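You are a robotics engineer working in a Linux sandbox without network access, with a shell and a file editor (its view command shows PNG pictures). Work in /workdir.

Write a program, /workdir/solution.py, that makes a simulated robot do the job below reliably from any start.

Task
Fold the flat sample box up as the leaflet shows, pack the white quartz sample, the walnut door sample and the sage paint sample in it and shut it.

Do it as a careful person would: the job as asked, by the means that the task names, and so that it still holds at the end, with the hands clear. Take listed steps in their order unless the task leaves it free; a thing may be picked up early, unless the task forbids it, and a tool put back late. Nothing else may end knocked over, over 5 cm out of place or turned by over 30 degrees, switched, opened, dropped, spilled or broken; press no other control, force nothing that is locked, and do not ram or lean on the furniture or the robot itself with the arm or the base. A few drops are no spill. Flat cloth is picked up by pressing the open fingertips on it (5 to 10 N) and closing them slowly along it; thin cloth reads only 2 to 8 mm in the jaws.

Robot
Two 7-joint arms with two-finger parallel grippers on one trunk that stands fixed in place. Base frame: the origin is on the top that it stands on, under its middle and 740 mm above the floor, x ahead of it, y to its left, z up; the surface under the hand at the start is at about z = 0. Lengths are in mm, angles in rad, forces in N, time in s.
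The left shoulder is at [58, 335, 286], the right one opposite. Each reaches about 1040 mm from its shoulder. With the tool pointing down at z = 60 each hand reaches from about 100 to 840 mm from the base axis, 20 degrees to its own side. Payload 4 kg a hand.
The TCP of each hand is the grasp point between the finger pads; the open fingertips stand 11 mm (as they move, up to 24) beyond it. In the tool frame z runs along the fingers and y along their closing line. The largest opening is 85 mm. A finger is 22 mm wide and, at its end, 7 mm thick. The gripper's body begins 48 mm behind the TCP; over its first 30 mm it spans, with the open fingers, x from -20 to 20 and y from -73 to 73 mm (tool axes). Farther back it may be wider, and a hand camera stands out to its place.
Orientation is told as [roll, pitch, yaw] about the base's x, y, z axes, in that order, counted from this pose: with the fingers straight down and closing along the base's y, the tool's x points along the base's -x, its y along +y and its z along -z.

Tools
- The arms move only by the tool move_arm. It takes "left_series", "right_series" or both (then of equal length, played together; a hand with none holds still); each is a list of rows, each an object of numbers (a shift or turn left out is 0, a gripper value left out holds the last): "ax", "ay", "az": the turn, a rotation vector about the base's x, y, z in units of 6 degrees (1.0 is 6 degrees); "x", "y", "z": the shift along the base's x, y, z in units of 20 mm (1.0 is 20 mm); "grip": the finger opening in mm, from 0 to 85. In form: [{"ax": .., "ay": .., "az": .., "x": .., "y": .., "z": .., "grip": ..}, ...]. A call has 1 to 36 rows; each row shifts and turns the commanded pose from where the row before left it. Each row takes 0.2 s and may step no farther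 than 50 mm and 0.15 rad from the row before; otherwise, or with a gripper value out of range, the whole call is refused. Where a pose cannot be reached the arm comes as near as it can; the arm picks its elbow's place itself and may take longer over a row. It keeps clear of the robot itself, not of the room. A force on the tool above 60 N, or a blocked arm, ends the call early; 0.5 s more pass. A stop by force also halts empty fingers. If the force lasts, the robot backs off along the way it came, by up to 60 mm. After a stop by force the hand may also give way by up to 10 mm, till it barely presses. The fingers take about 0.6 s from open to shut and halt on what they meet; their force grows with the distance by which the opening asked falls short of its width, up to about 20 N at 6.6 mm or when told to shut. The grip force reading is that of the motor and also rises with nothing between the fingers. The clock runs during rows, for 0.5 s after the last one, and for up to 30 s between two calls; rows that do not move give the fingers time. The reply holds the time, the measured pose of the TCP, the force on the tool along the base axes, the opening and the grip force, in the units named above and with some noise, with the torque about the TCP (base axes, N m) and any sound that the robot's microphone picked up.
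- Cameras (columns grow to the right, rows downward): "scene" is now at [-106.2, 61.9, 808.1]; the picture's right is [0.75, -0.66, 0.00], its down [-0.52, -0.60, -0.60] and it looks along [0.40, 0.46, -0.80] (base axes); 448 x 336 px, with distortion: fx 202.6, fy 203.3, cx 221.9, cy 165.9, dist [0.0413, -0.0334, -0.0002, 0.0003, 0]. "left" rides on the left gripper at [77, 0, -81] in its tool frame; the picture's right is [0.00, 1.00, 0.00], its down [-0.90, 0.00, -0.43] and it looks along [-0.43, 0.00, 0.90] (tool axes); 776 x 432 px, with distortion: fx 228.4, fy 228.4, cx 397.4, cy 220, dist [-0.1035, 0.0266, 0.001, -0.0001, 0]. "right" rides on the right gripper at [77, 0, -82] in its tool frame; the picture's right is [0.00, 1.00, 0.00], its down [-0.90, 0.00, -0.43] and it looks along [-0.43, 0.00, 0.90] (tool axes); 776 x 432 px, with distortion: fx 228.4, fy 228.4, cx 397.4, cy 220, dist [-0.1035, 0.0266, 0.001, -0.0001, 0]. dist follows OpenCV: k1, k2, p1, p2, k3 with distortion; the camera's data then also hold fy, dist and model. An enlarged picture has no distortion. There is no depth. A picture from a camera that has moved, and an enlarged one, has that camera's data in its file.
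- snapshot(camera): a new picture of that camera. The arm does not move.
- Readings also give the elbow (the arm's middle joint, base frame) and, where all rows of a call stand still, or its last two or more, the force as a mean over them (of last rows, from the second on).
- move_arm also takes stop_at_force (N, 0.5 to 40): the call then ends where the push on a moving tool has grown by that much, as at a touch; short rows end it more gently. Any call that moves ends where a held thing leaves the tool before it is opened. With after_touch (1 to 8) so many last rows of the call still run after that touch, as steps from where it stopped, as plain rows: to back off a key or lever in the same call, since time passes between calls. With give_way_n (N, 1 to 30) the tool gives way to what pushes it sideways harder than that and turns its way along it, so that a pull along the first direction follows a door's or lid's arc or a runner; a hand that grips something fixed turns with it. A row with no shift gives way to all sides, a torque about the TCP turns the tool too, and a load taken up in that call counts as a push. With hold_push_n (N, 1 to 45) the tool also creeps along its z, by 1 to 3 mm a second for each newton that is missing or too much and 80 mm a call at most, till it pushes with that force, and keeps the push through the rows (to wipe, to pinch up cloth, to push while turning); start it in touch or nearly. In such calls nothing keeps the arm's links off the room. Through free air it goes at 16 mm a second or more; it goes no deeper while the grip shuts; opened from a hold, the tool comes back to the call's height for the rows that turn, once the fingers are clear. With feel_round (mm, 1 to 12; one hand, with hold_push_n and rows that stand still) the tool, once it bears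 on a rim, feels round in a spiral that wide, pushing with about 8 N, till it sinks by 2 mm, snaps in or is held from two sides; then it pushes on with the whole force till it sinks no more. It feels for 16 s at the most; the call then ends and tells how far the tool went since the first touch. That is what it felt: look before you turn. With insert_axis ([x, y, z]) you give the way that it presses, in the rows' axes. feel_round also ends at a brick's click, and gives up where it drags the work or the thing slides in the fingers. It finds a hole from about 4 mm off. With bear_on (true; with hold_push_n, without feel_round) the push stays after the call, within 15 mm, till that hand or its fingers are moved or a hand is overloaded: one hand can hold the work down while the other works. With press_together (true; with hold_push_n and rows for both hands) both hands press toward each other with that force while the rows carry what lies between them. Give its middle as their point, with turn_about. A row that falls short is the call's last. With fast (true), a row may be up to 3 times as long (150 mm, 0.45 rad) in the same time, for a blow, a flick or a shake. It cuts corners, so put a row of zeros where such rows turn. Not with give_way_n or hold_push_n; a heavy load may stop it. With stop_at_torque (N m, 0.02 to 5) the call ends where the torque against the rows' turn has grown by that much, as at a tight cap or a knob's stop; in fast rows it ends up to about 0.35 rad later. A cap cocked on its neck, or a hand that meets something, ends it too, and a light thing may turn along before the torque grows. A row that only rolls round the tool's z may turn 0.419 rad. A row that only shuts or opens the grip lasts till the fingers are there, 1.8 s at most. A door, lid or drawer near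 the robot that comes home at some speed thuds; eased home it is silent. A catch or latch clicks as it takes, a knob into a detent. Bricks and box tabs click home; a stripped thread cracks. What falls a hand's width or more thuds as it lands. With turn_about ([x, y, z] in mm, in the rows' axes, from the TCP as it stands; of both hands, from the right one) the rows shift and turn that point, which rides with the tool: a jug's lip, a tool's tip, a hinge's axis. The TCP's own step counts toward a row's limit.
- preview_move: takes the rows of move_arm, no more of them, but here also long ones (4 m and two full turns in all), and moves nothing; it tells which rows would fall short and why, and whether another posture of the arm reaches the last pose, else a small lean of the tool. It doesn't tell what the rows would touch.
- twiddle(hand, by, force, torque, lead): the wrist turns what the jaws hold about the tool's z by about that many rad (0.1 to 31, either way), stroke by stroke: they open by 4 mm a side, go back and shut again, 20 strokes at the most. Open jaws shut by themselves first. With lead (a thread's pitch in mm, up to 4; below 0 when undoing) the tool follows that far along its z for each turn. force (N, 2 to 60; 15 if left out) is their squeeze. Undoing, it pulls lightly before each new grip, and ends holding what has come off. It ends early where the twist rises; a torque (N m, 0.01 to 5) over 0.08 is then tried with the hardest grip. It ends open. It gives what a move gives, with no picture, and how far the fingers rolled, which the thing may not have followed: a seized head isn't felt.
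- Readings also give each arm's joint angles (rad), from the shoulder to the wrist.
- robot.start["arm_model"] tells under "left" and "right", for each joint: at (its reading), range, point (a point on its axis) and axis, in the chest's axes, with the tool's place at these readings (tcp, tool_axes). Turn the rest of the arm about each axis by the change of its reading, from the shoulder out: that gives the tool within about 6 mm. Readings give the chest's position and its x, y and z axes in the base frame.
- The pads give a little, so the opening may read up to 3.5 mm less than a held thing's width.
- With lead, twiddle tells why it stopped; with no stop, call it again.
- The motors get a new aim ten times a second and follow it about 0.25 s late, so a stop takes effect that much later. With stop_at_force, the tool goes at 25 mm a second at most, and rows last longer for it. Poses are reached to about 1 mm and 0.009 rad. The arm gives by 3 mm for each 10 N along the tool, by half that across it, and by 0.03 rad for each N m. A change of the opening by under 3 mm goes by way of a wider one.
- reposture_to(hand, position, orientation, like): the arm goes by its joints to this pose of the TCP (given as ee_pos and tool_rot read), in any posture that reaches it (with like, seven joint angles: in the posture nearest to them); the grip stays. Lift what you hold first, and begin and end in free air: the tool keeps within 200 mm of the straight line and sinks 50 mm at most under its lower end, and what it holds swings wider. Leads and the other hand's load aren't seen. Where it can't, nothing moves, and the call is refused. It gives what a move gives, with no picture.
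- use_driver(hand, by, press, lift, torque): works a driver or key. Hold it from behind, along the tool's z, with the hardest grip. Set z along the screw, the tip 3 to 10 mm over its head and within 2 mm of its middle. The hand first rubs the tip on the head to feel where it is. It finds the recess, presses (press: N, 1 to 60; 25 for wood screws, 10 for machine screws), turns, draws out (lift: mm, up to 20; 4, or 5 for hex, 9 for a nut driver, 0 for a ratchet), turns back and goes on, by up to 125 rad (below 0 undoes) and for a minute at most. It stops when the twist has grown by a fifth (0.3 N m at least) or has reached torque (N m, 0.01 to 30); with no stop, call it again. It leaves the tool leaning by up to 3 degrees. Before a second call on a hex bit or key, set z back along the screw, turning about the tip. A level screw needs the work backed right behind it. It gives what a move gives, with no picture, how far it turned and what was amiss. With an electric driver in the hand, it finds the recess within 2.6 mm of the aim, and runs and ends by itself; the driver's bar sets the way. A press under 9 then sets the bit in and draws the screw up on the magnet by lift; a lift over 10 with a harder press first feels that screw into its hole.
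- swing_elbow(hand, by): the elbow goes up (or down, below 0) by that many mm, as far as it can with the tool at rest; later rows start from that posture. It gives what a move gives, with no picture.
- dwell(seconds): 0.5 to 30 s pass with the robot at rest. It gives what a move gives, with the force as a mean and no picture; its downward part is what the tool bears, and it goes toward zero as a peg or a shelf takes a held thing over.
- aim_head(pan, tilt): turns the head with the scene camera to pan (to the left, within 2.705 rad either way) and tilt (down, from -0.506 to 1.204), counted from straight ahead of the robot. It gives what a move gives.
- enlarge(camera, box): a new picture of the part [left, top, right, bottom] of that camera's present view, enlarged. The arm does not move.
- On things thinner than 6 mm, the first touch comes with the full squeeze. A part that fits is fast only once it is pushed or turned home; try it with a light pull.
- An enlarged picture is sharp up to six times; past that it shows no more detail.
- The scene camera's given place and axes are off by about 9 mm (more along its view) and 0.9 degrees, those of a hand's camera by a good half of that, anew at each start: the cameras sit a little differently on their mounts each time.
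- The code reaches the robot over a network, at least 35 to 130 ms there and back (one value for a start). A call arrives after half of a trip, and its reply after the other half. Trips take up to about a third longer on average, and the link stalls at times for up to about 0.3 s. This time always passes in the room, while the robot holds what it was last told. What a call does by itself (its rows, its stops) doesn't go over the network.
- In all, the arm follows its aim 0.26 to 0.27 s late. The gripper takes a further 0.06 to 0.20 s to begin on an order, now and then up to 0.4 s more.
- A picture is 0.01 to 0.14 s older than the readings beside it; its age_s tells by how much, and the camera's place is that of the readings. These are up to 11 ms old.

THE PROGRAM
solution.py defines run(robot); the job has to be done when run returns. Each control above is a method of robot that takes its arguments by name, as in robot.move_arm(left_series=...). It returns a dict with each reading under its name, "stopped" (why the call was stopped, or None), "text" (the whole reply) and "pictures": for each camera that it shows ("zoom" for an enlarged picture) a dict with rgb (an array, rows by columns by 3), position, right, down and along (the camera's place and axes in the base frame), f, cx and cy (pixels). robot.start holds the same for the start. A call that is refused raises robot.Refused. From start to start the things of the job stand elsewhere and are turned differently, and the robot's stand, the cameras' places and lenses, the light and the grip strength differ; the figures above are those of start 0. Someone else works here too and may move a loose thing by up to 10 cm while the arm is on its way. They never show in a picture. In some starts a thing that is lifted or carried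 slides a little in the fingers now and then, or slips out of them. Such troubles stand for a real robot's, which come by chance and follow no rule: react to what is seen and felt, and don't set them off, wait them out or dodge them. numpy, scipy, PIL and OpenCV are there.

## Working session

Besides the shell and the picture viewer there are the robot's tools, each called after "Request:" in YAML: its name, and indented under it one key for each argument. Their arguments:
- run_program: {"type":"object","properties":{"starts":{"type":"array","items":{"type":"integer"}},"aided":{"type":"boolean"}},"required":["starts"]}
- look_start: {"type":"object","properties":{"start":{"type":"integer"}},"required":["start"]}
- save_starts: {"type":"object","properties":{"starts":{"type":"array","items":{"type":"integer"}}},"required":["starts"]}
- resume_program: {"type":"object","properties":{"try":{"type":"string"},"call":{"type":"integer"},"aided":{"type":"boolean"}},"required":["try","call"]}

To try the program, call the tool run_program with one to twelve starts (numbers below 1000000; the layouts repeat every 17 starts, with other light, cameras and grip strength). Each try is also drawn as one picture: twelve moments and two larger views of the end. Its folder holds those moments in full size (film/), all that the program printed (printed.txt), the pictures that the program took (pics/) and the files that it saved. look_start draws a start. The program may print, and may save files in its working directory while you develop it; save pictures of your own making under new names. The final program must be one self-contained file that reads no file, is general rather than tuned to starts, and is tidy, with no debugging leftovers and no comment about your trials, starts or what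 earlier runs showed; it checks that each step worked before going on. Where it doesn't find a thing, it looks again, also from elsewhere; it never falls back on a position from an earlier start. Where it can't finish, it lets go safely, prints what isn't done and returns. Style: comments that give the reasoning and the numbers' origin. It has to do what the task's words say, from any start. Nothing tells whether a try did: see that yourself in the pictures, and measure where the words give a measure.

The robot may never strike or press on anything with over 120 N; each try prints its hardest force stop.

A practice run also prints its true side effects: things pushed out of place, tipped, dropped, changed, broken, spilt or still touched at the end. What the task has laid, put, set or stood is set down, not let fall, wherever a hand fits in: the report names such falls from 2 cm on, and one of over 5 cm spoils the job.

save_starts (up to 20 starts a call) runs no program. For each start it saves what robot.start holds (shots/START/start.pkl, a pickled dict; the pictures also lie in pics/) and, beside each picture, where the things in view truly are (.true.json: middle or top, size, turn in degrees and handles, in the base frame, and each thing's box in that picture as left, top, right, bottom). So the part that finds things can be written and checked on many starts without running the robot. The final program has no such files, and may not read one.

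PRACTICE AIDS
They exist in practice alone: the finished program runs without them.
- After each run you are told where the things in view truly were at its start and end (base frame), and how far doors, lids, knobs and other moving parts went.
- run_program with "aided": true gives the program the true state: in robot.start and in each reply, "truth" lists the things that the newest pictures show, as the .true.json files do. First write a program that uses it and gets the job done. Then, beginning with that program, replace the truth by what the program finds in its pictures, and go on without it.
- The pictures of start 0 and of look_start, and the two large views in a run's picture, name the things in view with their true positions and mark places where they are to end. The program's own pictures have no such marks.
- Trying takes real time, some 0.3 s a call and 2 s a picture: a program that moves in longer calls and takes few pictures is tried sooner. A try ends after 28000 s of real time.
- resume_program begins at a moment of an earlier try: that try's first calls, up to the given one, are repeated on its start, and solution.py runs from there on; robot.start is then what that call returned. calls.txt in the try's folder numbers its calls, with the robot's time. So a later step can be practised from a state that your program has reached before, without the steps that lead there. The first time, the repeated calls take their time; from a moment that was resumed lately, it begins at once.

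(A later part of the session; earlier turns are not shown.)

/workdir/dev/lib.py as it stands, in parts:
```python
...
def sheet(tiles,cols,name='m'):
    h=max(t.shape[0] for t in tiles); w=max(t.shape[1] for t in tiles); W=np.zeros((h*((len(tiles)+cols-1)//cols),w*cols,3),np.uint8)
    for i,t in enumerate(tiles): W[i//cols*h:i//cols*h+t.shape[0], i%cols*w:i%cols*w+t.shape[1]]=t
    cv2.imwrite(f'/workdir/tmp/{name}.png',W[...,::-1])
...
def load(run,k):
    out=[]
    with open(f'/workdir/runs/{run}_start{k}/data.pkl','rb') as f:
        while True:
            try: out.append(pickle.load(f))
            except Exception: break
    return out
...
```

```bash
cd /workdir; for k in 36 38 40 46 30 49 35 37 42; do echo "$k $(grep '==' runs/063_start$k/log.txt | tail -1) $(ls -l --time-style=full-iso runs/063_start$k/log.txt | awk '{print $7}')"; done; cat runs/063_start35/log.txt; echo; grep -v -E "^ *[0-9]+ (lift|bear|edge|deepest|creased|score|way|done|changed|pushed|pinched|raised|rolled|settled|squeezed|seated|held|lid|lowered|pressed)" runs/063_start37/log.txt | cut -c1-220
```

```text
36  1313 == shut lid call 560 cpu 213 06:44:39.739709026
38  1198 == shut lid call 521 cpu 167 06:40:54.363710926
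40  1241 == shut lid call 549 cpu 175 06:40:53.807710930
46  1172 == shut lid call 490 cpu 168 06:40:38.395711060
30  1310 == shut lid call 557 cpu 200 06:40:54.691710923
49  1362 == shut lid call 591 cpu 196 06:43:41.355709518
35   115 == crease right side call 39 cpu 47 06:07:29.191727827
37  2094 == pack white quartz sample call 816 cpu 324 07:08:18.127697070
42  1112 == pack walnut door sample call 489 cpu 186 06:38:00.779712389
    6 first [ 360.  -285.   -88.5] [735.  230.   88.5] [444. 860. 108. 596.]
   44 close [738.1 211.1  87.4]
   55 close [724.5 218.6  87.9]
   66 close [739.9 197.2  89.5]
   78 close [725.3 193.   87.8]
   89 close [740.1 186.4  89.4]
  101 close [725.  171.3  87.8]
  101 leaflet True [ 352.2 -286.   -90. ]
  115 white quartz sample [ 94.9 160.7 116.8] 7
  115 walnut door sample [ -1.  194.1  95.6] 7
  115 sage paint sample [278.6  23.4 117.7] 7
  115 == crease right side call 39 cpu 47
  115 score -inf
  115 TROUBLE the arms cannot get at it box=121,-169,86t0 WH=94,168,-63z10 WA=3,200,96z10 SA=273,34,117z10
  115 trouble l tip=334,349,418 e=0,0,0 F=0,0,0 w=86 oF=-1,0,0 
  115 trouble r tip=-82,658,172 e=0,0,0 F=-1,0,0 w=85 oF=0,0,0 
  115 score -inf
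  115 TROUBLE the arms cannot get at it 
  115 trouble l tip=334,349,418 e=0,0,0 F=0,0,0 w=86 oF=-1,0,0 
  115 trouble r tip=-82,658,172 e=0,0,0 F=-1,0,0 w=85 oF=0,0,0 
  115 score -inf
  115 TROUBLE the arms cannot get at it 
  115 trouble l tip=334,349,418 e=0,0,0 F=0,0,0 w=86 oF=-1,0,0 
  115 trouble r tip=-82,658,172 e=0,0,0 F=-1,0,0 w=85 oF=0,0,0 
  115 score -inf
  115 TROUBLE the arms cannot get at it 
  115 trouble l tip=334,349,418 e=0,0,0 F=0,0,0 w=86 oF=-1,0,0 
  115 trouble r tip=-82,658,172 e=0,0,0 F=-1,0,0 w=85 oF=0,0,0 
  115 score -inf
  115 TROUBLE the arms cannot get at it 
  115 trouble l tip=334,349,418 e=0,0,0 F=0,0,0 w=86 oF=-1,0,0 
  115 trouble r tip=-82,658,172 e=0,0,0 F=-1,0,0 w=85 oF=0,0,0 
  115 score -inf
  115 TROUBLE the arms cannot get at it 
  115 trouble l tip=334,349,418 e=0,0,0 F=0,0,0 w=86 oF=-1,0,0 
  115 trouble r tip=-82,658,172 e=0,0,0 F=-1,0,0 w=85 oF=0,0,0 
  115 score -inf
  115 TROUBLE the arms cannot get at it 
  115 trouble l tip=334,349,418 e=0,0,0 F=0,0,0 w=86 oF=-1,0,0 
  115 trouble r tip=-82,658,172 e=0,0,0 F=-1,0,0 w=85 oF=0,0,0 
END 114.8 

    7 first [ 450. -355. -105.] [ 150. -105.   96.] [1204.  884.  132.  612.]
   54 close [ 166.6 -113.1   96.3]
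   86 close [ 167.  -104.5   95.7]
  106 close [ 160.9 -116.7   97.3]
  112 close [ 157.2 -109.2   95.6]
  128 close [ 166.3 -113.    96.2]
  140 close [ 169.3 -109.1   96.3]
  140 leaflet True [ 463.  -364.  -105.7]
  140 white quartz sample [263.2 205.1  39.2] 6
  140 walnut door sample [394.6 -59.3  54.6] 6
  155 sage paint sample [453.2  88.  177.6] 7
  155 == crease right side call 49 cpu 49
  165 look 1 err [ 1.4 -1.1 -0. ]  box=162,-113,-264t0 WH=264,207,-141z10 WA=393,-60,54z10 SA=452,87,-3z10
  182 look 1 err [ 2.5 -0.8  0.1]  
  220 TROUBLE its edge slips off the fingertips 
  220 trouble l tip=-50,170,47 e=1,0,0 F=0,0,0 w=0 oF=0,-10,39 
  220 trouble r tip=-50,-46,4 e=0,-1,0 F=0,-10,39 w=0 oF=0,0,0 
  245 look 4 err [ 1.6 -0.2 -0.4] rfe+8 box=162,-113,-263t0
  263 look 1 err [ 1.  -1.  -0.4] rfe+8 
  282 look 2 err [ 1.  -1.1 -0.5] rfe+7 
  325 look 4 err [ 1.3 -1.2 -0.4] rfe-43 
  325 falls short
  342 look 1 err [ 0.7 -1.3 -0.4] rfe-43 
  356 look 2 err [ 0.8 -1.3 -0.5] rfe-43 
      HEARD 368 stopped in row 27 (right hand): the force on the tool passed its limit at 65 N (the readings are from after the stop); the command
  368 TROUBLE the left hand was stopped: stopped in row 27 (right hand): the force on the tool passed its limit at 65 N (the readings are from after the stop); the commanded pose is now the measured one lbe=1 ls=1 lid=-1
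  368 trouble l tip=3,113,25 e=0,0,0 F=0,-2,0 w=0 oF=-1,-1,3 
  368 trouble r tip=-49,-53,5 e=2,-8,1 F=-1,-1,3 w=0 oF=0,-2,0 
  371 contradicted (np.int64(28), np.int64(29))
  407 look 1 err [ 2.  -1.7 -0. ] rs-33 rfe-5 lid=-0
  417 sample True [6.9 0.7 5.7] 
  417 TROUBLE the walnut door sample has been moved 
  417 trouble l tip=35,-191,89 e=0,0,0 F=1,0,0 w=72 oF=1,0,0 
  417 trouble r tip=-60,-50,263 e=0,0,0 F=1,0,0 w=85 oF=1,0,0 
  432 look 4 err [ 2.2 -1.7 -0.1]  
  437 sample True [-0.  -0.1  0.1] 
  439 sample False [ 0.2  0.1 -0.1] 
  444 grasped l tip=36,-199,5 e=0,0,0 F=0,-1,0 w=48 oF=1,0,0 WA=401,-60,60z10
  452 down l tip=412,-322,5 e=0,0,0 F=1,1,0 w=48 oF=1,0,-1 WA=498,323,60z10
  455 laid [-0.5 -1.3 -0.2] False WA=499,323,60z10
  464 look 1 err [ 2.9 -0.9  0. ]  
  483 look 2 err [ 2.9 -1.1  0. ]  
  502 look 1 err [ 2.2 -0.9  0.2]  rbe=-41 rfe=-41 rs=92
  502 == crease left side call 191 cpu 99
  506 slide [ 204.8 -107.7   94.2] [284.8 172.3  56.7] 25 1
  540 sample True [0.9 3.3 0.3] box=203,-111,-266t0
  542 sample False [0. 0. 0.] 
  547 grasped l tip=311,-82,10 e=0,0,0 F=0,0,0 w=48 oF=1,0,-1 WH=264,208,-141z10
  557 down l tip=744,126,7 e=0,0,0 F=1,-2,-2 w=48 oF=0,0,1 WH=24,625,-141z7
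      HEARD 558 heard: thud
  560 laid [0. 0. 0.] True WH=23,627,-139z-730
  568 sample True [-0.2  0.1  0. ] 
  570 sample False [ 0.3  0.2 -0. ] 
  575 grasped l tip=411,-326,5 e=2,1,0 F=0,1,0 w=48 oF=1,0,0 WA=498,323,60z10
  582 down l tip=736,-324,1 e=0,1,0 F=-1,0,-1 w=48 oF=0,-1,0 WA=472,647,60z6
      HEARD 583 heard: thud, thud
  584 laid [0. 0. 0.] True WA=473,647,56z-730
  595 sample True [-2.2  1.   0.1] 
  597 sample False [-1.7 -0.   0. ] 
  602 grasped l tip=178,-258,6 e=0,0,1 F=1,0,0 w=48 oF=0,0,-1 SA=452,89,-3z10
  614 down l tip=791,-228,0 e=-2,1,-1 F=0,0,-1 w=48 oF=0,-1,1 SA=378,698,-3z4
      HEARD 616 heard: thud, thud
  617 laid [0. 0. 0.] True SA=378,698,-1z-730
  636 look 1 err [ 1.3 -1.7  0. ]  
  636 TROUBLE a sample has been moved 
  636 trouble l tip=-43,90,78 e=0,0,0 F=2,0,0 w=48 oF=0,-1,0 
  636 trouble r tip=-162,-80,411 e=0,0,0 F=0,-1,0 w=0 oF=2,0,0 
  754 missing sage paint sample False 
  878 missing walnut door sample False 
 1008 missing white quartz sample False 
 1008 slide [ 204.6 -109.6   94. ] [344.6  90.4  49. ] 22 1
 1042 look 1 err [ 1.5 -1.6  0.2]  
 1049 gripped l tip=-1,90,25 e=0,0,0 F=1,0,3 w=3 oF=0,0,0 rs=90 box=206,-110,-266t0
 1054 slid l tip=253,-90,25 e=0,0,0 F=-2,1,6 w=3 oF=1,1,1 rlw=0 box=345,89,49t0
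 1058 look 1 err [ 2.3 -0.8  0.3]  lid=0 box=345,90,49t0
 1068 look 1 err [ 2.  -1.1  0.3]  
 1087 look 1 err [ 2.  -1.   0.3]  
 1122 look 1 err [ 2.3 -1.5  0. ]  lbe=-40 lfe=-40 ls=92
 1122 == ear right back ear call 415 cpu 211
 1134 look 1 err [ 1.3  1.  -0. ]  box=346,89,49t0
 1152 look 1 err [ 1.5  0.3 -0.1]  rbe=91 rs=84
 1152 == ear right front ear call 423 cpu 213
 1168 look 1 err [ 1.8 -0.9  0.1]  box=345,89,49t0
 1182 look 1 err [3.9 0.4 0.2]  
 1198 look 1 err [3.9 0.2 0.2]  rfe=90
 1198 == stand right side call 441 cpu 216
 1201 look 1 err [3.7 0.5 0.2]  
 1206 look 1 err [3.1 1.  0.2]  box=346,89,49t0
 1206 == ear left front ear call 447 cpu 218
 1215 look 1 err [ 2.5 -0.3 -0.1]  
 1232 look 1 err [ 2.8 -0.3  0.2] ls+4 lfe=88 ls=85
 1232 == ear left back ear call 455 cpu 221
 1240 look 1 err [1.  1.1 0. ]  fw=0 lfe=87 box=344,86,49t0
 1252 look 1 err [ 1.8 -1.2 -0.2]  
 1270 look 1 err [ 1.3 -0.8  0.1] lbe-90 lbe=93
 1270 falls short
 1277 look 1 err [ 1.3 -0.6 -0.2] lbe-90 
 1294 look 1 err [ 1.  -0.5 -0.2]  lbe=93
 1294 == stand left side call 479 cpu 227
 1300 look 1 err [ 1.4 -1.5 -0.2]  
 1304 look 1 err [ 1.3 -1.3 -0.2]  
 1304 == crease front wall call 486 cpu 229
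 1322 look 1 err [ 1.5  0.2 -0.1]  
 1334 look 1 err [ 3.3  0.7 -0.2]  
 1376 look 2 err [ 1.7  0.4 -0.2]  fw=34 iw=1 lfe=88 wt=1
 1376 == roll front wall call 523 cpu 233
 1381 TROUBLE the arms cannot get at it lbe=92 lfe=87 box=343,84,49t0
 1381 trouble l tip=226,1,90 e=2,0,1 F=0,1,0 w=0 oF=-1,-1,0 
 1381 trouble r tip=-4,-3,84 e=0,-1,1 F=-1,-1,0 w=0 oF=0,1,0 
 1381 slide [344.8  88.6  48.8] [304.8 348.6  71.3] 20 1
 1426 look 1 err [ 1.6 -0.4 -0.4]  
 1433 gripped l tip=0,-90,24 e=0,1,-1 F=0,0,0 w=3 oF=1,-1,0 ls=90 box=343,85,49t0
 1438 slid l tip=207,120,24 e=1,0,-1 F=1,-1,0 w=3 oF=0,0,0 fw=33 lid=0 box=304,348,71t0
 1440 look 1 err [ 1.8 -1.2  0.2] rfe+4 
 1459 look 1 err [ 1.7 -0.8  0.5]  
 1471 look 1 err [ 2.8 -0.2  0.3] fw+5 
 1471 TROUBLE a sample has been moved 
 1471 trouble l tip=237,-2,73 e=-1,0,1 F=-1,0,1 w=43 oF=-1,0,25 
 1471 trouble r tip=-1,-1,9 e=0,0,0 F=-1,0,25 w=0 oF=-1,0,1 
 1551 TROUBLE the right hand was stopped: out of reach lid=0 box=301,343,71t0
 1551 trouble l tip=129,4,171 e=0,0,0 F=0,1,0 w=85 oF=0,0,0 
 1551 trouble r tip=-329,-339,227 e=0,0,0 F=0,0,0 w=85 oF=0,1,0 
 1694 missing walnut door sample False 
 1703 look 1 err [ 6.2 -1.1  0.5] fw+4 
 1715 look 1 err [ 3.4 -0.5  0.4] fw+5 
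 1752 look 4 err [ 2.2 -0.2  0.4] iw-7 wt+6 iw=102 wt=78 box=302,344,71t0
 1752 == seat front wall call 670 cpu 296
 1779 look 1 err [ 2.6 -1.1  0.6] iw-6 wt+5 iw=101 rs=91 box=300,339,71t0
      HEARD 1783 heard: click, click
 1788 contradicted (np.int64(37), np.int64(64))
 1812 look 1 err [ 2.3 -0.9  0.3] lfe-4 wt+38 bw=-0 lid=0 box=301,353,70t0
 1812 == crease lid flap call 689 cpu 306
 1824 look 1 err [1.  0.8 0.5] lfe-4 wt+38 
 1837 look 1 err [ 0.2 -1.1  0.3] lfe-4 wt+38 
 1867 look 1 err [-0.1 -0.3  0.4] lfe-4 wt+38 flap=79
 1867 == crease left lid wing call 713 cpu 309
 1886 look 1 err [-0.1  0.8  0.3] lfe-4 wt+38 
 1899 look 1 err [ 1.2 -1.3  0.1] lfe-4 wt+38 
 1934 look 1 err [ 1.5 -0.8  0.4] lfe-4 wt+38 llw=100
 1934 == crease right lid wing call 745 cpu 312
 1940 look 1 err [ 1.5  0.4 -0.5] lfe-4 wt+38 box=300,350,71t0
 1950 look 1 err [-0.6 -0.7 -0.7] lfe-4 wt+38 
 1993 look 3 err [ 0.5 -0.  -0.4] lfe-4 wt+38 rlw=100
 1993 == lift back wall call 778 cpu 317
 2004 look 1 err [ 1.8 -1.   0.5] lfe-4 wt+38 box=295,351,71t0
 2025 look 1 err [ 0.9 -1.6  0.4] lfe-4 wt+38 
 2040 look 1 err [ 0.4 -0.9 -0. ] lfe-4 wt+38 bw=13 llw=100 lid=-4
 2040 == upright back wall call 798 cpu 321
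 2054 look 1 err [ 0.3 -0.3  0.2] lfe-4 bw-5 wt+37 lid=-3 box=295,351,72t0
 2074 look 1 err [1.  1.1 0.3] lfe-4 wt+37 box=294,351,72t0
 2094 look 1 err [2.4 0.8 0.2] lfe-4 wt+37 bw=36 lid=-0
 2094 == pack white quartz sample call 816 cpu 324
 2122 TROUBLE the white quartz sample is not where it was box=294,351,72t0
 2122 trouble l tip=178,339,91 e=0,0,0 F=-1,1,1 w=72 oF=1,0,0 
 2122 trouble r tip=-317,-1,204 e=1,-1,0 F=1,0,0 w=0 oF=-1,1,1 
 2260 missing white quartz sample False 
 2272 TROUBLE the white quartz sample is not where it was 
 2272 trouble l tip=178,339,92 e=0,0,0 F=0,1,0 w=72 oF=1,0,0 
 2272 trouble r tip=-284,98,179 e=0,0,0 F=1,0,0 w=85 oF=0,1,0 
 2443 missing white quartz sample False 
 2461 TROUBLE the white quartz sample is not where it was 
 2461 trouble l tip=178,338,91 e=0,0,0 F=-1,1,1 w=72 oF=0,0,0 
 2461 trouble r tip=-340,-67,417 e=0,0,0 F=0,0,0 w=85 oF=-1,1,1 
 2476 TROUBLE the left hand was stopped: out of reach 
 2476 trouble l tip=465,332,204 e=0,0,0 F=0,0,0 w=85 oF=0,-1,-1 
 2476 trouble r tip=-340,-67,417 e=0,0,0 F=0,-1,-1 w=85 oF=0,0,0 
 2488 TROUBLE the white quartz sample is not where it was 
 2488 trouble l tip=178,338,91 e=0,0,0 F=0,0,0 w=73 oF=1,0,0 
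 2488 trouble r tip=-340,-67,417 e=0,0,0 F=1,0,0 w=85 oF=0,0,0 
 2503 TROUBLE the left hand was stopped: out of reach 
 2503 trouble l tip=465,333,203 e=0,0,0 F=1,-1,0 w=85 oF=0,0,0 
 2503 trouble r tip=-340,-67,417 e=0,0,0 F=0,0,0 w=85 oF=1,-1,0 
 2514 TROUBLE the white quartz sample is not where it was 
 2514 trouble l tip=178,339,91 e=0,0,0 F=0,0,0 w=72 oF=0,0,0 
 2514 trouble r tip=-340,-67,417 e=0,0,0 F=0,0,0 w=85 oF=0,0,0 
 2732 missing white quartz sample False 
 2746 TROUBLE the white quartz sample is not where it was 
 2746 trouble l tip=179,339,92 e=0,0,0 F=0,0,1 w=73 oF=1,0,-1 
 2746 trouble r tip=-435,-46,635 e=0,0,0 F=1,0,-1 w=85 oF=0,0,1 
END 2746.0 
```

```bash
cd /workdir; cat > dev/t_a.py <<'E'
from dev.lib import *
tiles=[]
for k in (35,37):
    D=load('063',k); V=[d for d in D if d['tag']=='view']
    ims=[cv2.imdecode(d['reply']['pictures'][d['camera']]['rgb'],1) for d in V[:9]]
    tiles+= [cv2.resize(im,(448,336)) if im.shape[1]==448 else cv2.resize(im,(448,249)) for im in ims[:8]]
sheet(tiles,4)
E
PYTHONPATH=. python3 dev/t_a.py
```

```text
Traceback (most recent call last):
  File "/workdir/dev/t_a.py", line 1, in <module>
    from dev.lib import *
  File "/workdir/dev/lib.py", line 3, in <module>
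    G={}; exec(compile(''.join(open(f).read() for f in sorted(glob.glob('/workdir/dev/src/*.py')))+open('/workdir/dev/truthroom.py').read(),'all.py','exec'),G); globals().update(G)
          ~~~~^^^^^^^^^^^^^^^^^^^^^^^^^^^^^^^^^^^^^^^^^^^^^^^^^^^^^^^^^^^^^^^^^^^^^^^^^^^^^^^^^^^^^^^^^^^^^^^^^^^^^^^^^^^^^^^^^^^^^^^^^^^^^^^^^^^^^^^^^^^^^^^^^
  File "all.py", line 4, in <module>
ModuleNotFoundError: No module named 'cv2'
```

View /workdir/tmp/m.png

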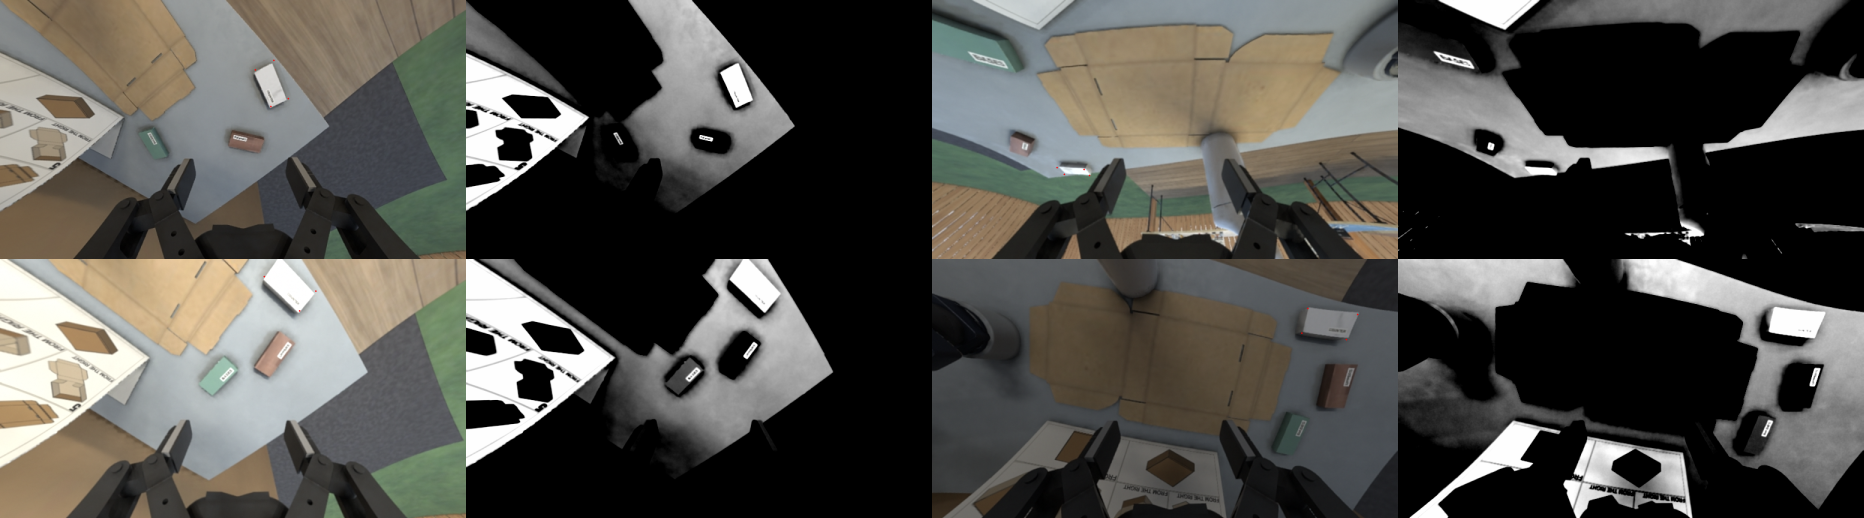

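```bash
cd /workdir; echo $PYTHONPATH; cat > dev/py <<'E'
#!/bin/bash
cd /workdir; PYTHONPATH=/workdir:$PYTHONPATH exec python3 "$@"
E
chmod +x dev/py; dev/py dev/t_a.py
```

```text
(no output)
```

View /workdir/tmp/m.png

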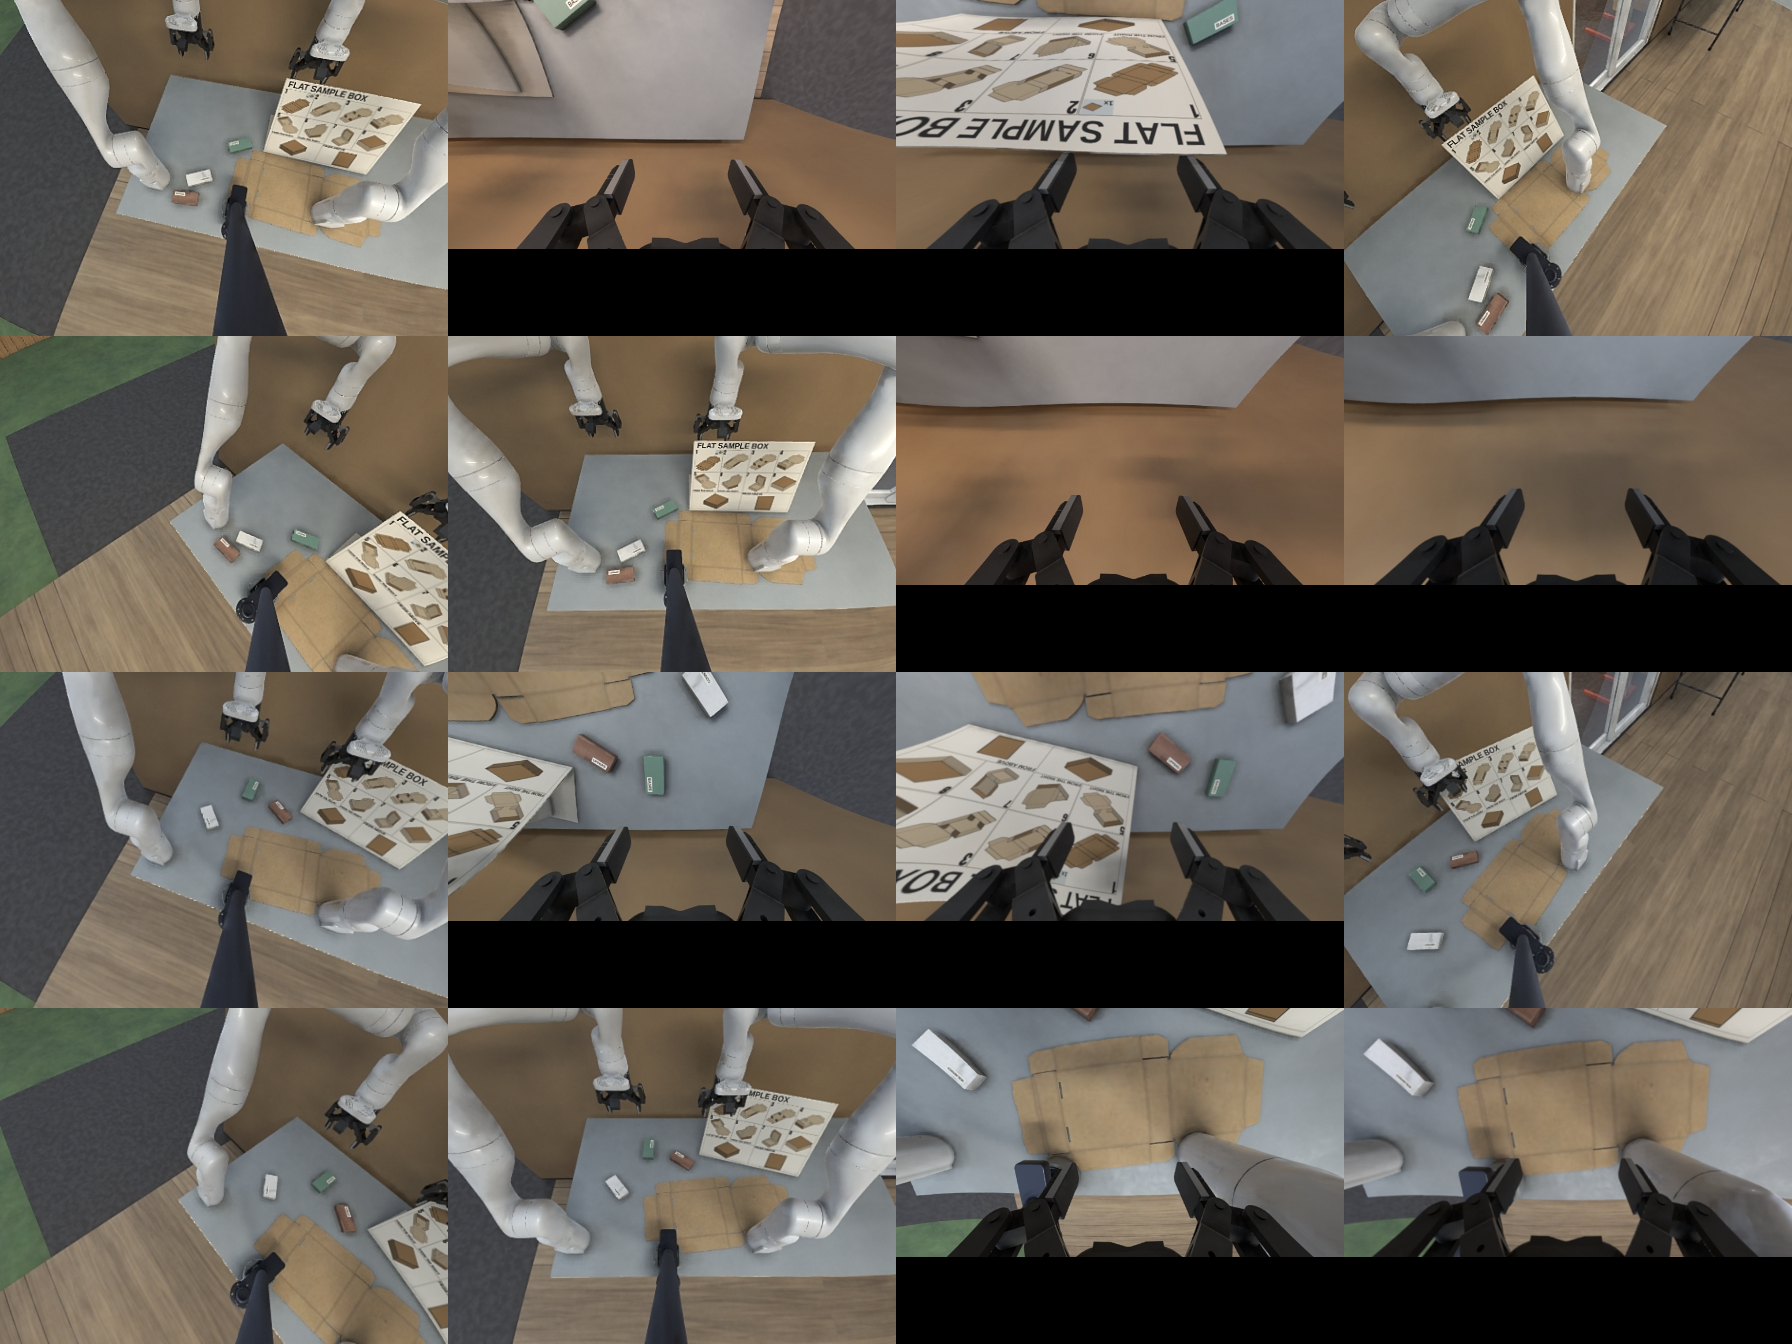

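```bash
cd /workdir; sed -n 12,110p runs/063_start37/log.txt | cut -c1-170 | awk '$1<372'; for k in 36 38 40 46 30 49 42; do echo "=== $k"; grep -E "TROUBLE|falls short|contradicted|HEARD|missing|lost|disagree|slide|in hand|laid" runs/063_start$k/log.txt | cut -c1-170; done
```

```text
  155 == crease right side call 49 cpu 49
  155 score 52.7
  165 look 1 err [ 1.4 -1.1 -0. ]  box=162,-113,-264t0 WH=264,207,-141z10 WA=393,-60,54z10 SA=452,87,-3z10
  172 bear r tip=-49,-45,5 e=0,0,0 F=0,-1,39 w=0 oF=2,0,0 bw=0
  182 look 1 err [ 2.5 -0.8  0.1]  
  182 way left (-50, 0, 1)
  185 bear r tip=-50,-45,5 e=0,0,0 F=1,-8,38 w=0 oF=0,1,0 lfe=0
  191 edge l tip=-50,154,1 e=0,0,0 F=0,1,1 w=0 oF=1,-8,41 fw=0
  193 lift l tip=-50,154,1 e=1,11,0 F=4,14,-1 w=0 oF=1,-8,40 
  194 lift l tip=-49,154,5 e=-1,11,0 F=-1,14,-2 w=0 oF=0,-9,41 rs=5
  196 lift l tip=-50,152,13 e=-1,12,-1 F=0,14,-2 w=0 oF=2,-8,40 rs=14
  197 lift l tip=-50,148,24 e=-1,13,2 F=-1,15,2 w=0 oF=-1,-8,40 rs=27
  199 lift l tip=-50,145,30 e=-1,14,0 F=0,17,2 w=0 oF=1,-9,41 rs=33
  200 lift l tip=-49,126,36 e=0,1,0 F=-1,0,0 w=0 oF=1,-9,40 rs=11
  208 edge l tip=-51,154,0 e=0,0,0 F=-1,2,1 w=0 oF=1,-7,41 rs=12
  210 lift l tip=-51,153,1 e=1,10,1 F=3,13,2 w=0 oF=1,-8,40 rs=13
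  211 lift l tip=-51,151,7 e=0,10,2 F=1,12,2 w=0 oF=0,-8,40 rs=20
  212 lift l tip=-51,148,16 e=0,10,2 F=2,14,3 w=0 oF=0,-8,40 rs=30
  214 lift l tip=-51,146,19 e=0,13,-3 F=0,18,-7 w=0 oF=2,-8,40 fw=0 rfe=-2 rs=34
  215 lift l tip=-50,145,26 e=1,16,-4 F=-4,24,-12 w=0 oF=0,-9,41 rfe=-3 rs=35
  217 lift l tip=-50,144,27 e=1,21,-10 F=-8,31,-21 w=0 oF=0,-10,41 rs=37 box=163,-113,-264t0
  218 lift l tip=-51,116,43 e=0,0,0 F=0,1,0 w=0 oF=2,-11,40 rfe=-1 rs=16 box=163,-113,-263t0
  220 TROUBLE its edge slips off the fingertips 
  220 trouble l tip=-50,170,47 e=1,0,0 F=0,0,0 w=0 oF=0,-10,39 
  220 trouble r tip=-50,-46,4 e=0,-1,0 F=0,-10,39 w=0 oF=0,0,0 
  245 look 4 err [ 1.6 -0.2 -0.4] rfe+8 box=162,-113,-263t0
  245 score -inf
  263 look 1 err [ 1.  -1.  -0.4] rfe+8 
  271 bear r tip=-50,-45,7 e=0,0,0 F=1,-1,38 w=0 oF=-1,0,0 
  282 look 2 err [ 1.  -1.1 -0.5] rfe+7 
  282 way left (-50, 12, 1)
  286 bear r tip=-50,-45,7 e=0,0,0 F=-1,-8,39 w=0 oF=0,0,0 
  294 deepest l tip=-49,68,12 e=1,0,0 F=0,0,0 w=0 oF=-2,-7,38 
  300 creased l tip=-45,67,3 e=0,0,0 F=1,-1,26 w=0 oF=-1,-7,38 box=161,-113,-263t0
  325 look 4 err [ 1.3 -1.2 -0.4] rfe-43 
  325 done l tip=-31,120,267 e=0,0,0 F=0,0,1 w=85 oF=-1,-7,38 
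  325 falls short
  325 score -inf
  342 look 1 err [ 0.7 -1.3 -0.4] rfe-43 
  350 bear r tip=-51,-45,4 e=0,0,0 F=1,-1,38 w=0 oF=0,0,0 
  356 look 2 err [ 0.8 -1.3 -0.5] rfe-43 
  356 way left (0, 0, 1)
  360 bear r tip=-51,-45,4 e=0,0,0 F=-1,-9,41 w=0 oF=0,1,0 
  368 TROUBLE the left hand was stopped: stopped in row 27 (right hand): the force on the tool passed its limit at 65 N (the readings are from after the stop); the comman
  368 trouble l tip=3,113,25 e=0,0,0 F=0,-2,0 w=0 oF=-1,-1,3 
  368 trouble r tip=-49,-53,5 e=2,-8,1 F=-1,-1,3 w=0 oF=0,-2,0 
  371 contradicted (np.int64(28), np.int64(29))
=== 36
  144 laid [-0.5 -0.3 -0.6] False 
  290 slide [290.4 269.6  27.7] [270.4 369.6 -92.3] 35 1
  314 contradicted (np.int64(63), np.int64(87))
  334 TROUBLE the box has been moved 
  334 slide [291.5 268.6  27.7] [451.5 308.6  -9.8] 16 1
  371 laid [ 0.1 -1.8  0. ] False 
  565 falls short
  678 slide [445.9 296.5  -9.3] [ 305.9  296.5 -144.3] 40 1
  729 TROUBLE the walnut door sample has slipped out of the jaws 
  749 missing walnut door sample True 
  749 slide [445.9 296.5  -9.3] [325.9 476.5  65.7] 24 1
      HEARD 832 stopped in row 3 (left hand): the held thing left the tool; the commanded pose is now the measured one
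      HEARD 833 stopped in row 1 (left hand): the held thing left the tool; the commanded pose is now the measured one
      HEARD 884 heard: click, click
 1027 slide [325.8 472.3  65.4] [325.8 312.3  57.9] 12 1
 1216 in hand [0. 0. 0.]
 1223 laid [0.8 1.6 0.4] False 
 1257 in hand [-0.4 -2.2 -0.3]
 1264 laid [ 0.4 -1.9 -0.7] False 
 1264 TROUBLE no hand can take it to the box 
 1266 slide [322.2 313.3  57.9] [362.2 373.3  57.9] 6 1
 1305 in hand [-0.8  1.1 -1.2]
 1313 laid [ 1.   0.5 -0.4] False WA=408,376,-124z13
      HEARD 1336 stopped in row 4 (left hand): the held thing left the tool; the commanded pose is now the measured one
=== 38
  282 slide [317.2 373.8  22.6] [277.2 373.8 -82.4] 27 1
  314 laid [ 2.3 -1.7 -0.2] False WH=526,775,52z10
  482 TROUBLE the arms cannot get at it fw=0
  482 slide [276.1 365.8 -82.2] [ 296.1  285.8 -112.2] 10 1
  518 laid [ 1.2 -0.5 -0.2] False 
      HEARD 810 heard: click, click
  921 slide [ 293.1  267.7 -112.5] [ 273.1  187.7 -112.5] 7 1
 1121 in hand [0. 0. 0.]
 1128 laid [-0.3  0.  -0.4] False 
 1157 in hand [ 0.5 -2.5  0.2]
 1165 laid [ 0.4 -1.4 -0.2] False WA=232,169,68z13
 1190 in hand [-0.  -1.3 -0.3]
 1198 laid [ 0.9 -1.5  0.4] False WA=230,170,67z13
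=== 40
   61 lost
  296 slide [193.1 230.4  41.2] [313.1 370.4 -93.8] 44 1
  329 laid [ 2.  -0.1 -0.1] False WH=725,450,-108z10
  357 laid [ 1.3  1.  -0.2] False 
      HEARD 703 stopped in row 4 (right hand): the arm was blocked (upper arm on something outside); the commanded pose is now the measured one
  703 TROUBLE the right hand was stopped: stopped in row 4 (right hand): the arm was blocked (upper arm on something outside); the commanded pose is now the measured one 
      HEARD 788 heard: click, click
  793 slide [306.7 352.9 -94.2] [546.7 292.9   3.3] 30 1
 1153 in hand [-2.3  2.  -0.6]
 1160 laid [ 1.2  0.6 -0.6] False WH=480,284,-88z13
      HEARD 1175 stopped in row 12 (left hand): the held thing left the tool; the commanded pose is now the measured one
 1175 TROUBLE the left hand was stopped: stopped in row 12 (left hand): the held thing left the tool; the commanded pose is now the measured one WA=550,459,176z10
 1189 missing walnut door sample True 
 1208 in hand [0. 0. 0.]
 1216 laid [ 0.9 -0.7 -0.8] False 
 1234 in hand [-1.1 -1.1  0.9]
 1241 laid [ 1.1 -1.   0.3] False WA=561,253,-178z13
=== 46
  218 slide [267.2 425.6  35.3] [307.2 365.6  12.8] 9 1
  324 TROUBLE the left hand was stopped: stopped in row 16 (left hand): the force on the tool changed by as much as was asked; the commanded pose now lies on the row's li
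      HEARD 724 heard: click, click
  729 slide [307.1 346.    8.7] [467.1 346.   16.2] 12 1
  775 laid [ 2.1  1.2 -0.3] False 
 1104 in hand [0. 0. 0.]
 1111 laid [ 1.2 -0.3 -0.1] False WH=408,323,107z13
 1134 in hand [0.7 0.9 0.1]
 1142 laid [-1.9  0.7 -0.1] False WA=493,315,17z13
 1165 in hand [0. 0. 0.]
 1172 laid [-0.3  0.1  0.2] False 
=== 30
  158 laid [ 1.9  0.3 -0.2] False WH=673,627,-25z10
  222 slide [256.6 412.1  48.7] [376.6 412.1  18.7] 12 1
  258 laid [ 3.4 -1.8  0.1] False 
  275 laid [ 1.  -1.6 -0.4] False SA=751,325,-157z10
  612 slide [375.7 408.7  16.8] [ 315.7  388.7 -103.2] 33 1
      HEARD 691 stopped in row 3 (right hand): the held thing left the tool; the commanded pose is now the measured one
      HEARD 692 stopped in row 2 (right hand): the held thing left the tool; the commanded pose is now the measured one
      HEARD 748 heard: click, click
  753 slide [ 312.2  382.6 -104.1] [432.2 542.6  53.4] 41 1
  858 slide [431.8 537.5  53.4] [451.8 517.5  30.9] 7 1
  945 slide [452.9 516.2  31.1] [272.9 396.2  61.1] 19 1
 1149 TROUBLE no hand can take it to the box 
 1154 slide [270.6 396.9  62.3] [350.6 396.9  62.3] 7 1
 1198 in hand [0. 0. 0.]
 1206 laid [-2.   1.  -0.3] False WH=327,347,-28z13
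      HEARD 1223 stopped in row 17 (left hand): the held thing left the tool; the commanded pose is now the measured one
 1223 TROUBLE the left hand was stopped: stopped in row 17 (left hand): the held thing left the tool; the commanded pose is now the measured one WA=596,468,-133z10
 1238 missing walnut door sample True 
 1269 in hand [-0.9 -0.8 -0.3]
 1277 laid [ 0.3 -2.  -0. ] False WA=392,406,-118z13
 1301 in hand [ 0.1 -3.3 -0.2]
 1310 laid [-0.1 -2.7  0. ] False WA=396,404,-117z13
      HEARD 1338 stopped in row 4 (left hand): the held thing left the tool; the commanded pose is now the measured one
=== 49
  154 laid [ 3.9 -0.6  0.2] False WA=702,579,-119z10
  211 slide [237.4 404.2  60. ] [317.4 404.2  22.5] 12 1
      HEARD 229 stopped in row 9 (left hand): the held thing left the tool; the commanded pose is now the measured one
  229 TROUBLE the left hand was stopped: stopped in row 9 (left hand): the held thing left the tool; the commanded pose is now the measured one WH=422,653,42z10
  244 missing white quartz sample True 
  244 slide [237.4 404.2  60. ] [317.4 404.2  22.5] 12 1
  276 laid [-0.6  1.   0. ] False 
  378 TROUBLE the left hand was stopped: stopped in row 15 (left hand): the force on the tool changed by as much as was asked; the commanded pose now lies on the row's li
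  415 TROUBLE the left hand was stopped: stopped in row 8 (left hand): the force on the tool changed by as much as was asked; the commanded pose now lies on the row's lin
  420 slide [327.  387.2  16.6] [307.  407.2  24.1] 4 1
  450 TROUBLE the arms cannot get at it 
  452 slide [307.8 405.4  23.9] [267.8 405.4 -81.1] 29 1
      HEARD 877 heard: click, click
  882 slide [261.5 387.5 -82.1] [ 201.5  167.5 -112.1] 18 1
 1210 TROUBLE no hand can take it to the box 
 1214 slide [ 195.2  158.3 -114.1] [ 395.2  398.3 -121.6] 23 1
 1277 in hand [-1.5  3.1 -0.2]
 1285 laid [-4.5  0.2 -0.8] False 
 1316 in hand [-0.2  3.1 -0.4]
 1324 laid [ 0.2  0.3 -0.1] False 
 1354 in hand [-2.6  0.2  0.4]
 1362 laid [ 1.7 -0.8  0.3] False WA=351,395,57z13
=== 42
  139 laid [0.2 0.1 0. ] False WH=675,626,46z10
  204 slide [301.3 418.8  55.3] [401.3 378.8  25.3] 12 1
  258 laid [ 1.2 -0.   0.3] False 
  348 TROUBLE the left hand was stopped: stopped in row 16 (left hand): the force on the tool changed by as much as was asked; the commanded pose now lies on the row's li
  388 TROUBLE the left hand was stopped: stopped in row 9 (left hand): the force on the tool changed by as much as was asked; the commanded pose now lies on the row's lin
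  635 slide [414.8 355.3  17.9] [314.8 395.3 -94.6] 29 1
      HEARD 707 stopped in row 32 (right hand): the held thing left the tool; the commanded pose is now the measured one
      HEARD 765 heard: click, click
  770 slide [313.7 389.2 -94.9] [ 193.7  209.2 -124.9] 18 1
 1046 TROUBLE no hand can take it to the box 
 1050 slide [ 182.9  195.2 -125.5] [ 322.9  295.2 -125.5] 13 1
 1104 in hand [-1.6 -1.5  0.5]
 1112 laid [ 0.4 -0.7  0.3] False 
 1112 TROUBLE there is no place on the table where the arms can get at it 
 1124 TROUBLE there is no place on the table where the arms can get at it 
 1134 TROUBLE there is no place on the table where the arms can get at it 
 1134 TROUBLE there is no place on the table where the arms can get at it 
```

```bash
cd /workdir; awk '$1>=300 && $1<=345' runs/063_start46/log.txt | cut -c1-150; echo; awk '$1>=355 && $1<=452' runs/063_start49/log.txt | cut -c1-150; echo;  awk '$1>=325 && $1<=425' runs/063_start42/log.txt | cut -c1-150; echo; awk '$1>=670 && $1<=735' runs/063_start40/log.txt | cut -c1-150; echo;  awk '$1>=290 && $1<=335 || $1>=535 && $1<=590' runs/063_start36/log.txt | cut -c1-150
```

```text
  305 deepest l tip=-52,70,24 e=-1,3,9 F=0,7,28 w=0 oF=0,-6,32 rbe=-23 rfe=-23 rs=146 box=309,368,13t0
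  310 creased l tip=-51,69,14 e=0,0,0 F=2,-1,26 w=0 oF=0,-6,32 rbe=-78 rfe=-79 rs=161 box=309,368,12t0
  312 look 1 err [-0.8  0.6  0.5]  rbe=-41 rfe=-41 rs=92
  312 done l tip=-52,100,103 e=0,0,0 F=0,0,0 w=0 oF=1,-7,33 
  312 == ear right back ear call 114 cpu 69
  312 score 57.4
  317 look 1 err [-0.1  0.3  0.5]  
  317 way left (60, 26, 180)
  324 TROUBLE the left hand was stopped: stopped in row 16 (left hand): the force on the tool changed by as much as was asked; the commanded pose now 
  324 trouble l tip=-123,64,29 e=0,0,0 F=-1,0,0 w=0 oF=2,-7,32 
  324 trouble r tip=-51,-46,2 e=1,1,0 F=2,-7,32 w=0 oF=-1,0,0 

  358 deepest l tip=1,72,21 e=1,4,10 F=-4,7,29 w=0 oF=0,-8,29 rbe=-21 rfe=-21 rs=146
  363 creased l tip=1,70,13 e=0,0,0 F=3,-3,24 w=0 oF=0,-7,30 rbe=-77 rfe=-77 rs=160
  365 look 1 err [ 1.9 -1.1 -0.4]  rbe=-40 rfe=-40 rs=92 box=317,403,22t0
  365 done l tip=-8,102,100 e=0,0,0 F=0,0,0 w=0 oF=1,-7,30 
  365 == ear right back ear call 158 cpu 75
  365 score 58.9
  371 look 1 err [ 0.8 -0.5  0.5]  box=317,403,21t0
  371 way left (60, 26, 180)
  378 TROUBLE the left hand was stopped: stopped in row 15 (left hand): the force on the tool changed by as much as was asked; the commanded pose now 
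  378 trouble l tip=-125,65,27 e=0,0,0 F=-1,0,0 w=0 oF=2,-7,29 
  378 trouble r tip=-48,-46,5 e=2,-2,0 F=2,-7,29 w=0 oF=-1,0,0 
  391 look 3 err [ 2.1 -1.2  0.1]  rbe=21 box=318,397,20t0
  391 score 58.8
  396 look 1 err [ 1.5 -1.   0.2]  
  404 bear r tip=-50,-47,5 e=0,0,0 F=-1,-1,28 w=0 oF=-1,-1,0 
  410 look 1 err [ 0.1 -0.9  0.1]  box=319,397,20t0
  410 way left (60, 26, 180)
  415 TROUBLE the left hand was stopped: stopped in row 8 (left hand): the force on the tool changed by as much as was asked; the commanded pose now l
  415 trouble l tip=-116,59,29 e=0,0,0 F=0,0,0 w=0 oF=2,-6,32 
  415 trouble r tip=-46,-51,5 e=4,-4,0 F=2,-6,32 w=0 oF=0,0,0 
  420 look 2 err [ 1.  -0.1  0.6]  lfe=-37 rbe=28 rs=91 box=326,387,16t0
  420 score -inf
  420 slide [327.  387.2  16.6] [307.  407.2  24.1] 4 1
  439 look 1 err [1.1 0.1 0.5]  
  446 gripped l tip=0,91,24 e=0,0,-1 F=0,0,0 w=3 oF=0,0,0 lfe=-34 ls=89 lid=0 rs=90 box=326,386,16t0
  448 slid l tip=-25,114,25 e=0,1,1 F=-1,1,0 w=3 oF=1,1,-1 bw=0 rs=89 box=306,406,24t0
  450 look 1 err [ 1.1  0.9 -0.1]  box=307,405,24t0
  450 TROUBLE the arms cannot get at it 
  450 trouble l tip=-3,92,85 e=-3,0,0 F=0,0,0 w=40 oF=0,0,0 
  450 trouble r tip=-42,-67,83 e=0,-1,0 F=0,0,0 w=0 oF=0,0,0 
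  452 look 2 err [ 0.9  0.1 -0.1]  
  452 score 55.0
  452 slide [307.8 405.4  23.9] [267.8 405.4 -81.1] 29 1

  328 deepest l tip=-49,71,21 e=1,3,11 F=-2,11,28 w=0 oF=0,-7,28 rbe=-28 rfe=-28 rs=148
  334 creased l tip=-49,70,13 e=0,0,0 F=3,-3,24 w=0 oF=1,-6,28 rbe=-78 rfe=-78 rs=161
  336 look 1 err [ 0.1 -0.1  0.3]  rbe=-41 rfe=-41 rs=92
  336 done l tip=-55,101,97 e=0,0,0 F=0,1,1 w=0 oF=1,-6,28 
  336 == ear right back ear call 138 cpu 73
  336 score 59.4
  341 look 1 err [-1.2 -1.8  0.1]  box=403,379,25t0
  341 way left (60, 26, 180)
  348 TROUBLE the left hand was stopped: stopped in row 16 (left hand): the force on the tool changed by as much as was asked; the commanded pose now 
  348 trouble l tip=-123,64,30 e=0,0,0 F=-1,1,-1 w=0 oF=3,-7,27 
  348 trouble r tip=-48,-45,5 e=1,-2,0 F=3,-7,27 w=0 oF=-1,1,-1 
  360 look 3 err [-1.  -0.9 -0.1]  lid=0 rbe=21 box=404,374,24t0
  360 score 59.2
  364 look 1 err [-0.5 -0.2 -0.1]  
  371 bear r tip=-50,-44,5 e=0,0,0 F=0,0,26 w=0 oF=0,0,0 bw=0
  383 look 1 err [-1.5 -1.  -0.1]  lbe=-38 lfe=-38
  383 way left (60, 26, 0)
  388 TROUBLE the left hand was stopped: stopped in row 9 (left hand): the force on the tool changed by as much as was asked; the commanded pose now l
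  388 trouble l tip=-115,59,29 e=0,0,0 F=-1,0,0 w=0 oF=2,-5,29 
  388 trouble r tip=-46,-49,5 e=3,-5,0 F=2,-5,29 w=0 oF=-1,0,0 
  406 look 3 err [-0.9 -0.2 -0.2]  rbe=25 box=411,364,21t0
  406 score 59.1
  410 look 1 err [-0.6  0.1 -0.2]  
  418 bear r tip=-51,-45,5 e=0,0,0 F=-1,0,28 w=0 oF=0,-1,0 
  424 look 1 err [-1.3 -1.4 -0.2]  
  424 way left (60, 26, 180)

  675 deepest r tip=118,0,92 e=-1,0,-1 F=2,0,1 w=0 oF=-5,-1,41 fw=77 iw=6 lfe=89 wt=7 box=308,359,-93t0
  677 look 2 err [ 0.5  2.4 -1.1] rfe+4 fw=35 iw=1 wt=1
  677 done r tip=223,-2,88 e=0,-2,-1 F=0,0,1 w=0 oF=-6,-2,42 
  677 == roll front wall call 283 cpu 120
  677 score 51.6
  686 look 1 err [ 0.4  0.4 -1. ]  rs=87
  693 bear l tip=-1,0,9 e=0,0,0 F=-1,2,41 w=0 oF=-1,0,0 
  703 TROUBLE the right hand was stopped: stopped in row 4 (right hand): the arm was blocked (upper arm on something outside); the commanded pose is n
  703 trouble l tip=-1,0,9 e=0,0,0 F=-1,1,41 w=0 oF=-4,2,-2 
  703 trouble r tip=108,48,357 e=0,0,0 F=-4,2,-2 w=44 oF=-1,1,41 
  706 score 52.8
  708 look 1 err [-1.  -0.3 -1. ]  
  715 bear l tip=0,-1,7 e=0,0,0 F=0,2,39 w=0 oF=1,0,0 
  721 look 1 err [ 0.3  1.3 -0.9]  
  721 way right (0, 0, -1)
  730 rolled r tip=82,0,25 e=-1,0,7 F=1,-1,8 w=31 oF=0,3,38 fw=90 iw=40 lfe=90 rfe=90 rs=90 wt=98 box=307,359,-93t0
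  735 settled r tip=83,0,4 e=-1,0,0 F=-3,1,-2 w=30 oF=-1,1,40 fw=89 iw=59 wt=97

  290 slide [290.4 269.6  27.7] [270.4 369.6 -92.3] 35 1
  314 contradicted (np.int64(63), np.int64(87))
  334 look 1 err [ 1.6 -0.2 -0.3]  lid=0 rbe=-28 rs=93 box=290,268,28t0
  334 TROUBLE the box has been moved 
  334 trouble l tip=62,107,411 e=0,0,0 F=-1,0,0 w=0 oF=0,0,0 
  334 trouble r tip=-56,-12,209 e=0,0,0 F=0,0,0 w=85 oF=-1,0,0 
  334 score -inf
  334 slide [291.5 268.6  27.7] [451.5 308.6  -9.8] 16 1
  540 deepest r tip=-64,-71,28 e=0,-2,0 F=0,0,1 w=0 oF=0,1,40 lbe=160 lfe=86
  542 look 1 err [ 1.8 -0.6  0.2]  lbe=93
  542 done r tip=-101,-62,78 e=1,-1,0 F=1,1,0 w=0 oF=-1,1,39 
  542 == stand left side call 218 cpu 112
  542 score 63.1
  559 look 1 err [ 1.9 -1.2  0.2]  
  559 way right (55, 12, 1)
  563 pushed r tip=-54,-102,32 e=1,-5,1 F=-1,-9,2 w=0 oF=-1,0,40 ls=92 box=445,299,-10t0
  565 look 1 err [ 1.3 -1.   0.2]  ls=87
  565 done r tip=-56,-116,79 e=-1,1,0 F=0,-1,1 w=0 oF=-1,0,39 
  565 falls short
  565 score 63.1
  584 look 1 err [ 0.8 -1.3  0.3]  
  584 way right (55, 0, 1)
  587 pushed r tip=-54,-102,30 e=1,-4,0 F=-2,-7,2 w=0 oF=0,-1,40 ls=92
  588 look 1 err [ 1.3 -0.8  0.2]  ls=87
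  588 done r tip=-54,-117,78 e=1,0,0 F=0,0,-1 w=0 oF=0,0,39 
  588 == crease front wall call 238 cpu 118
  588 score 66.5
```

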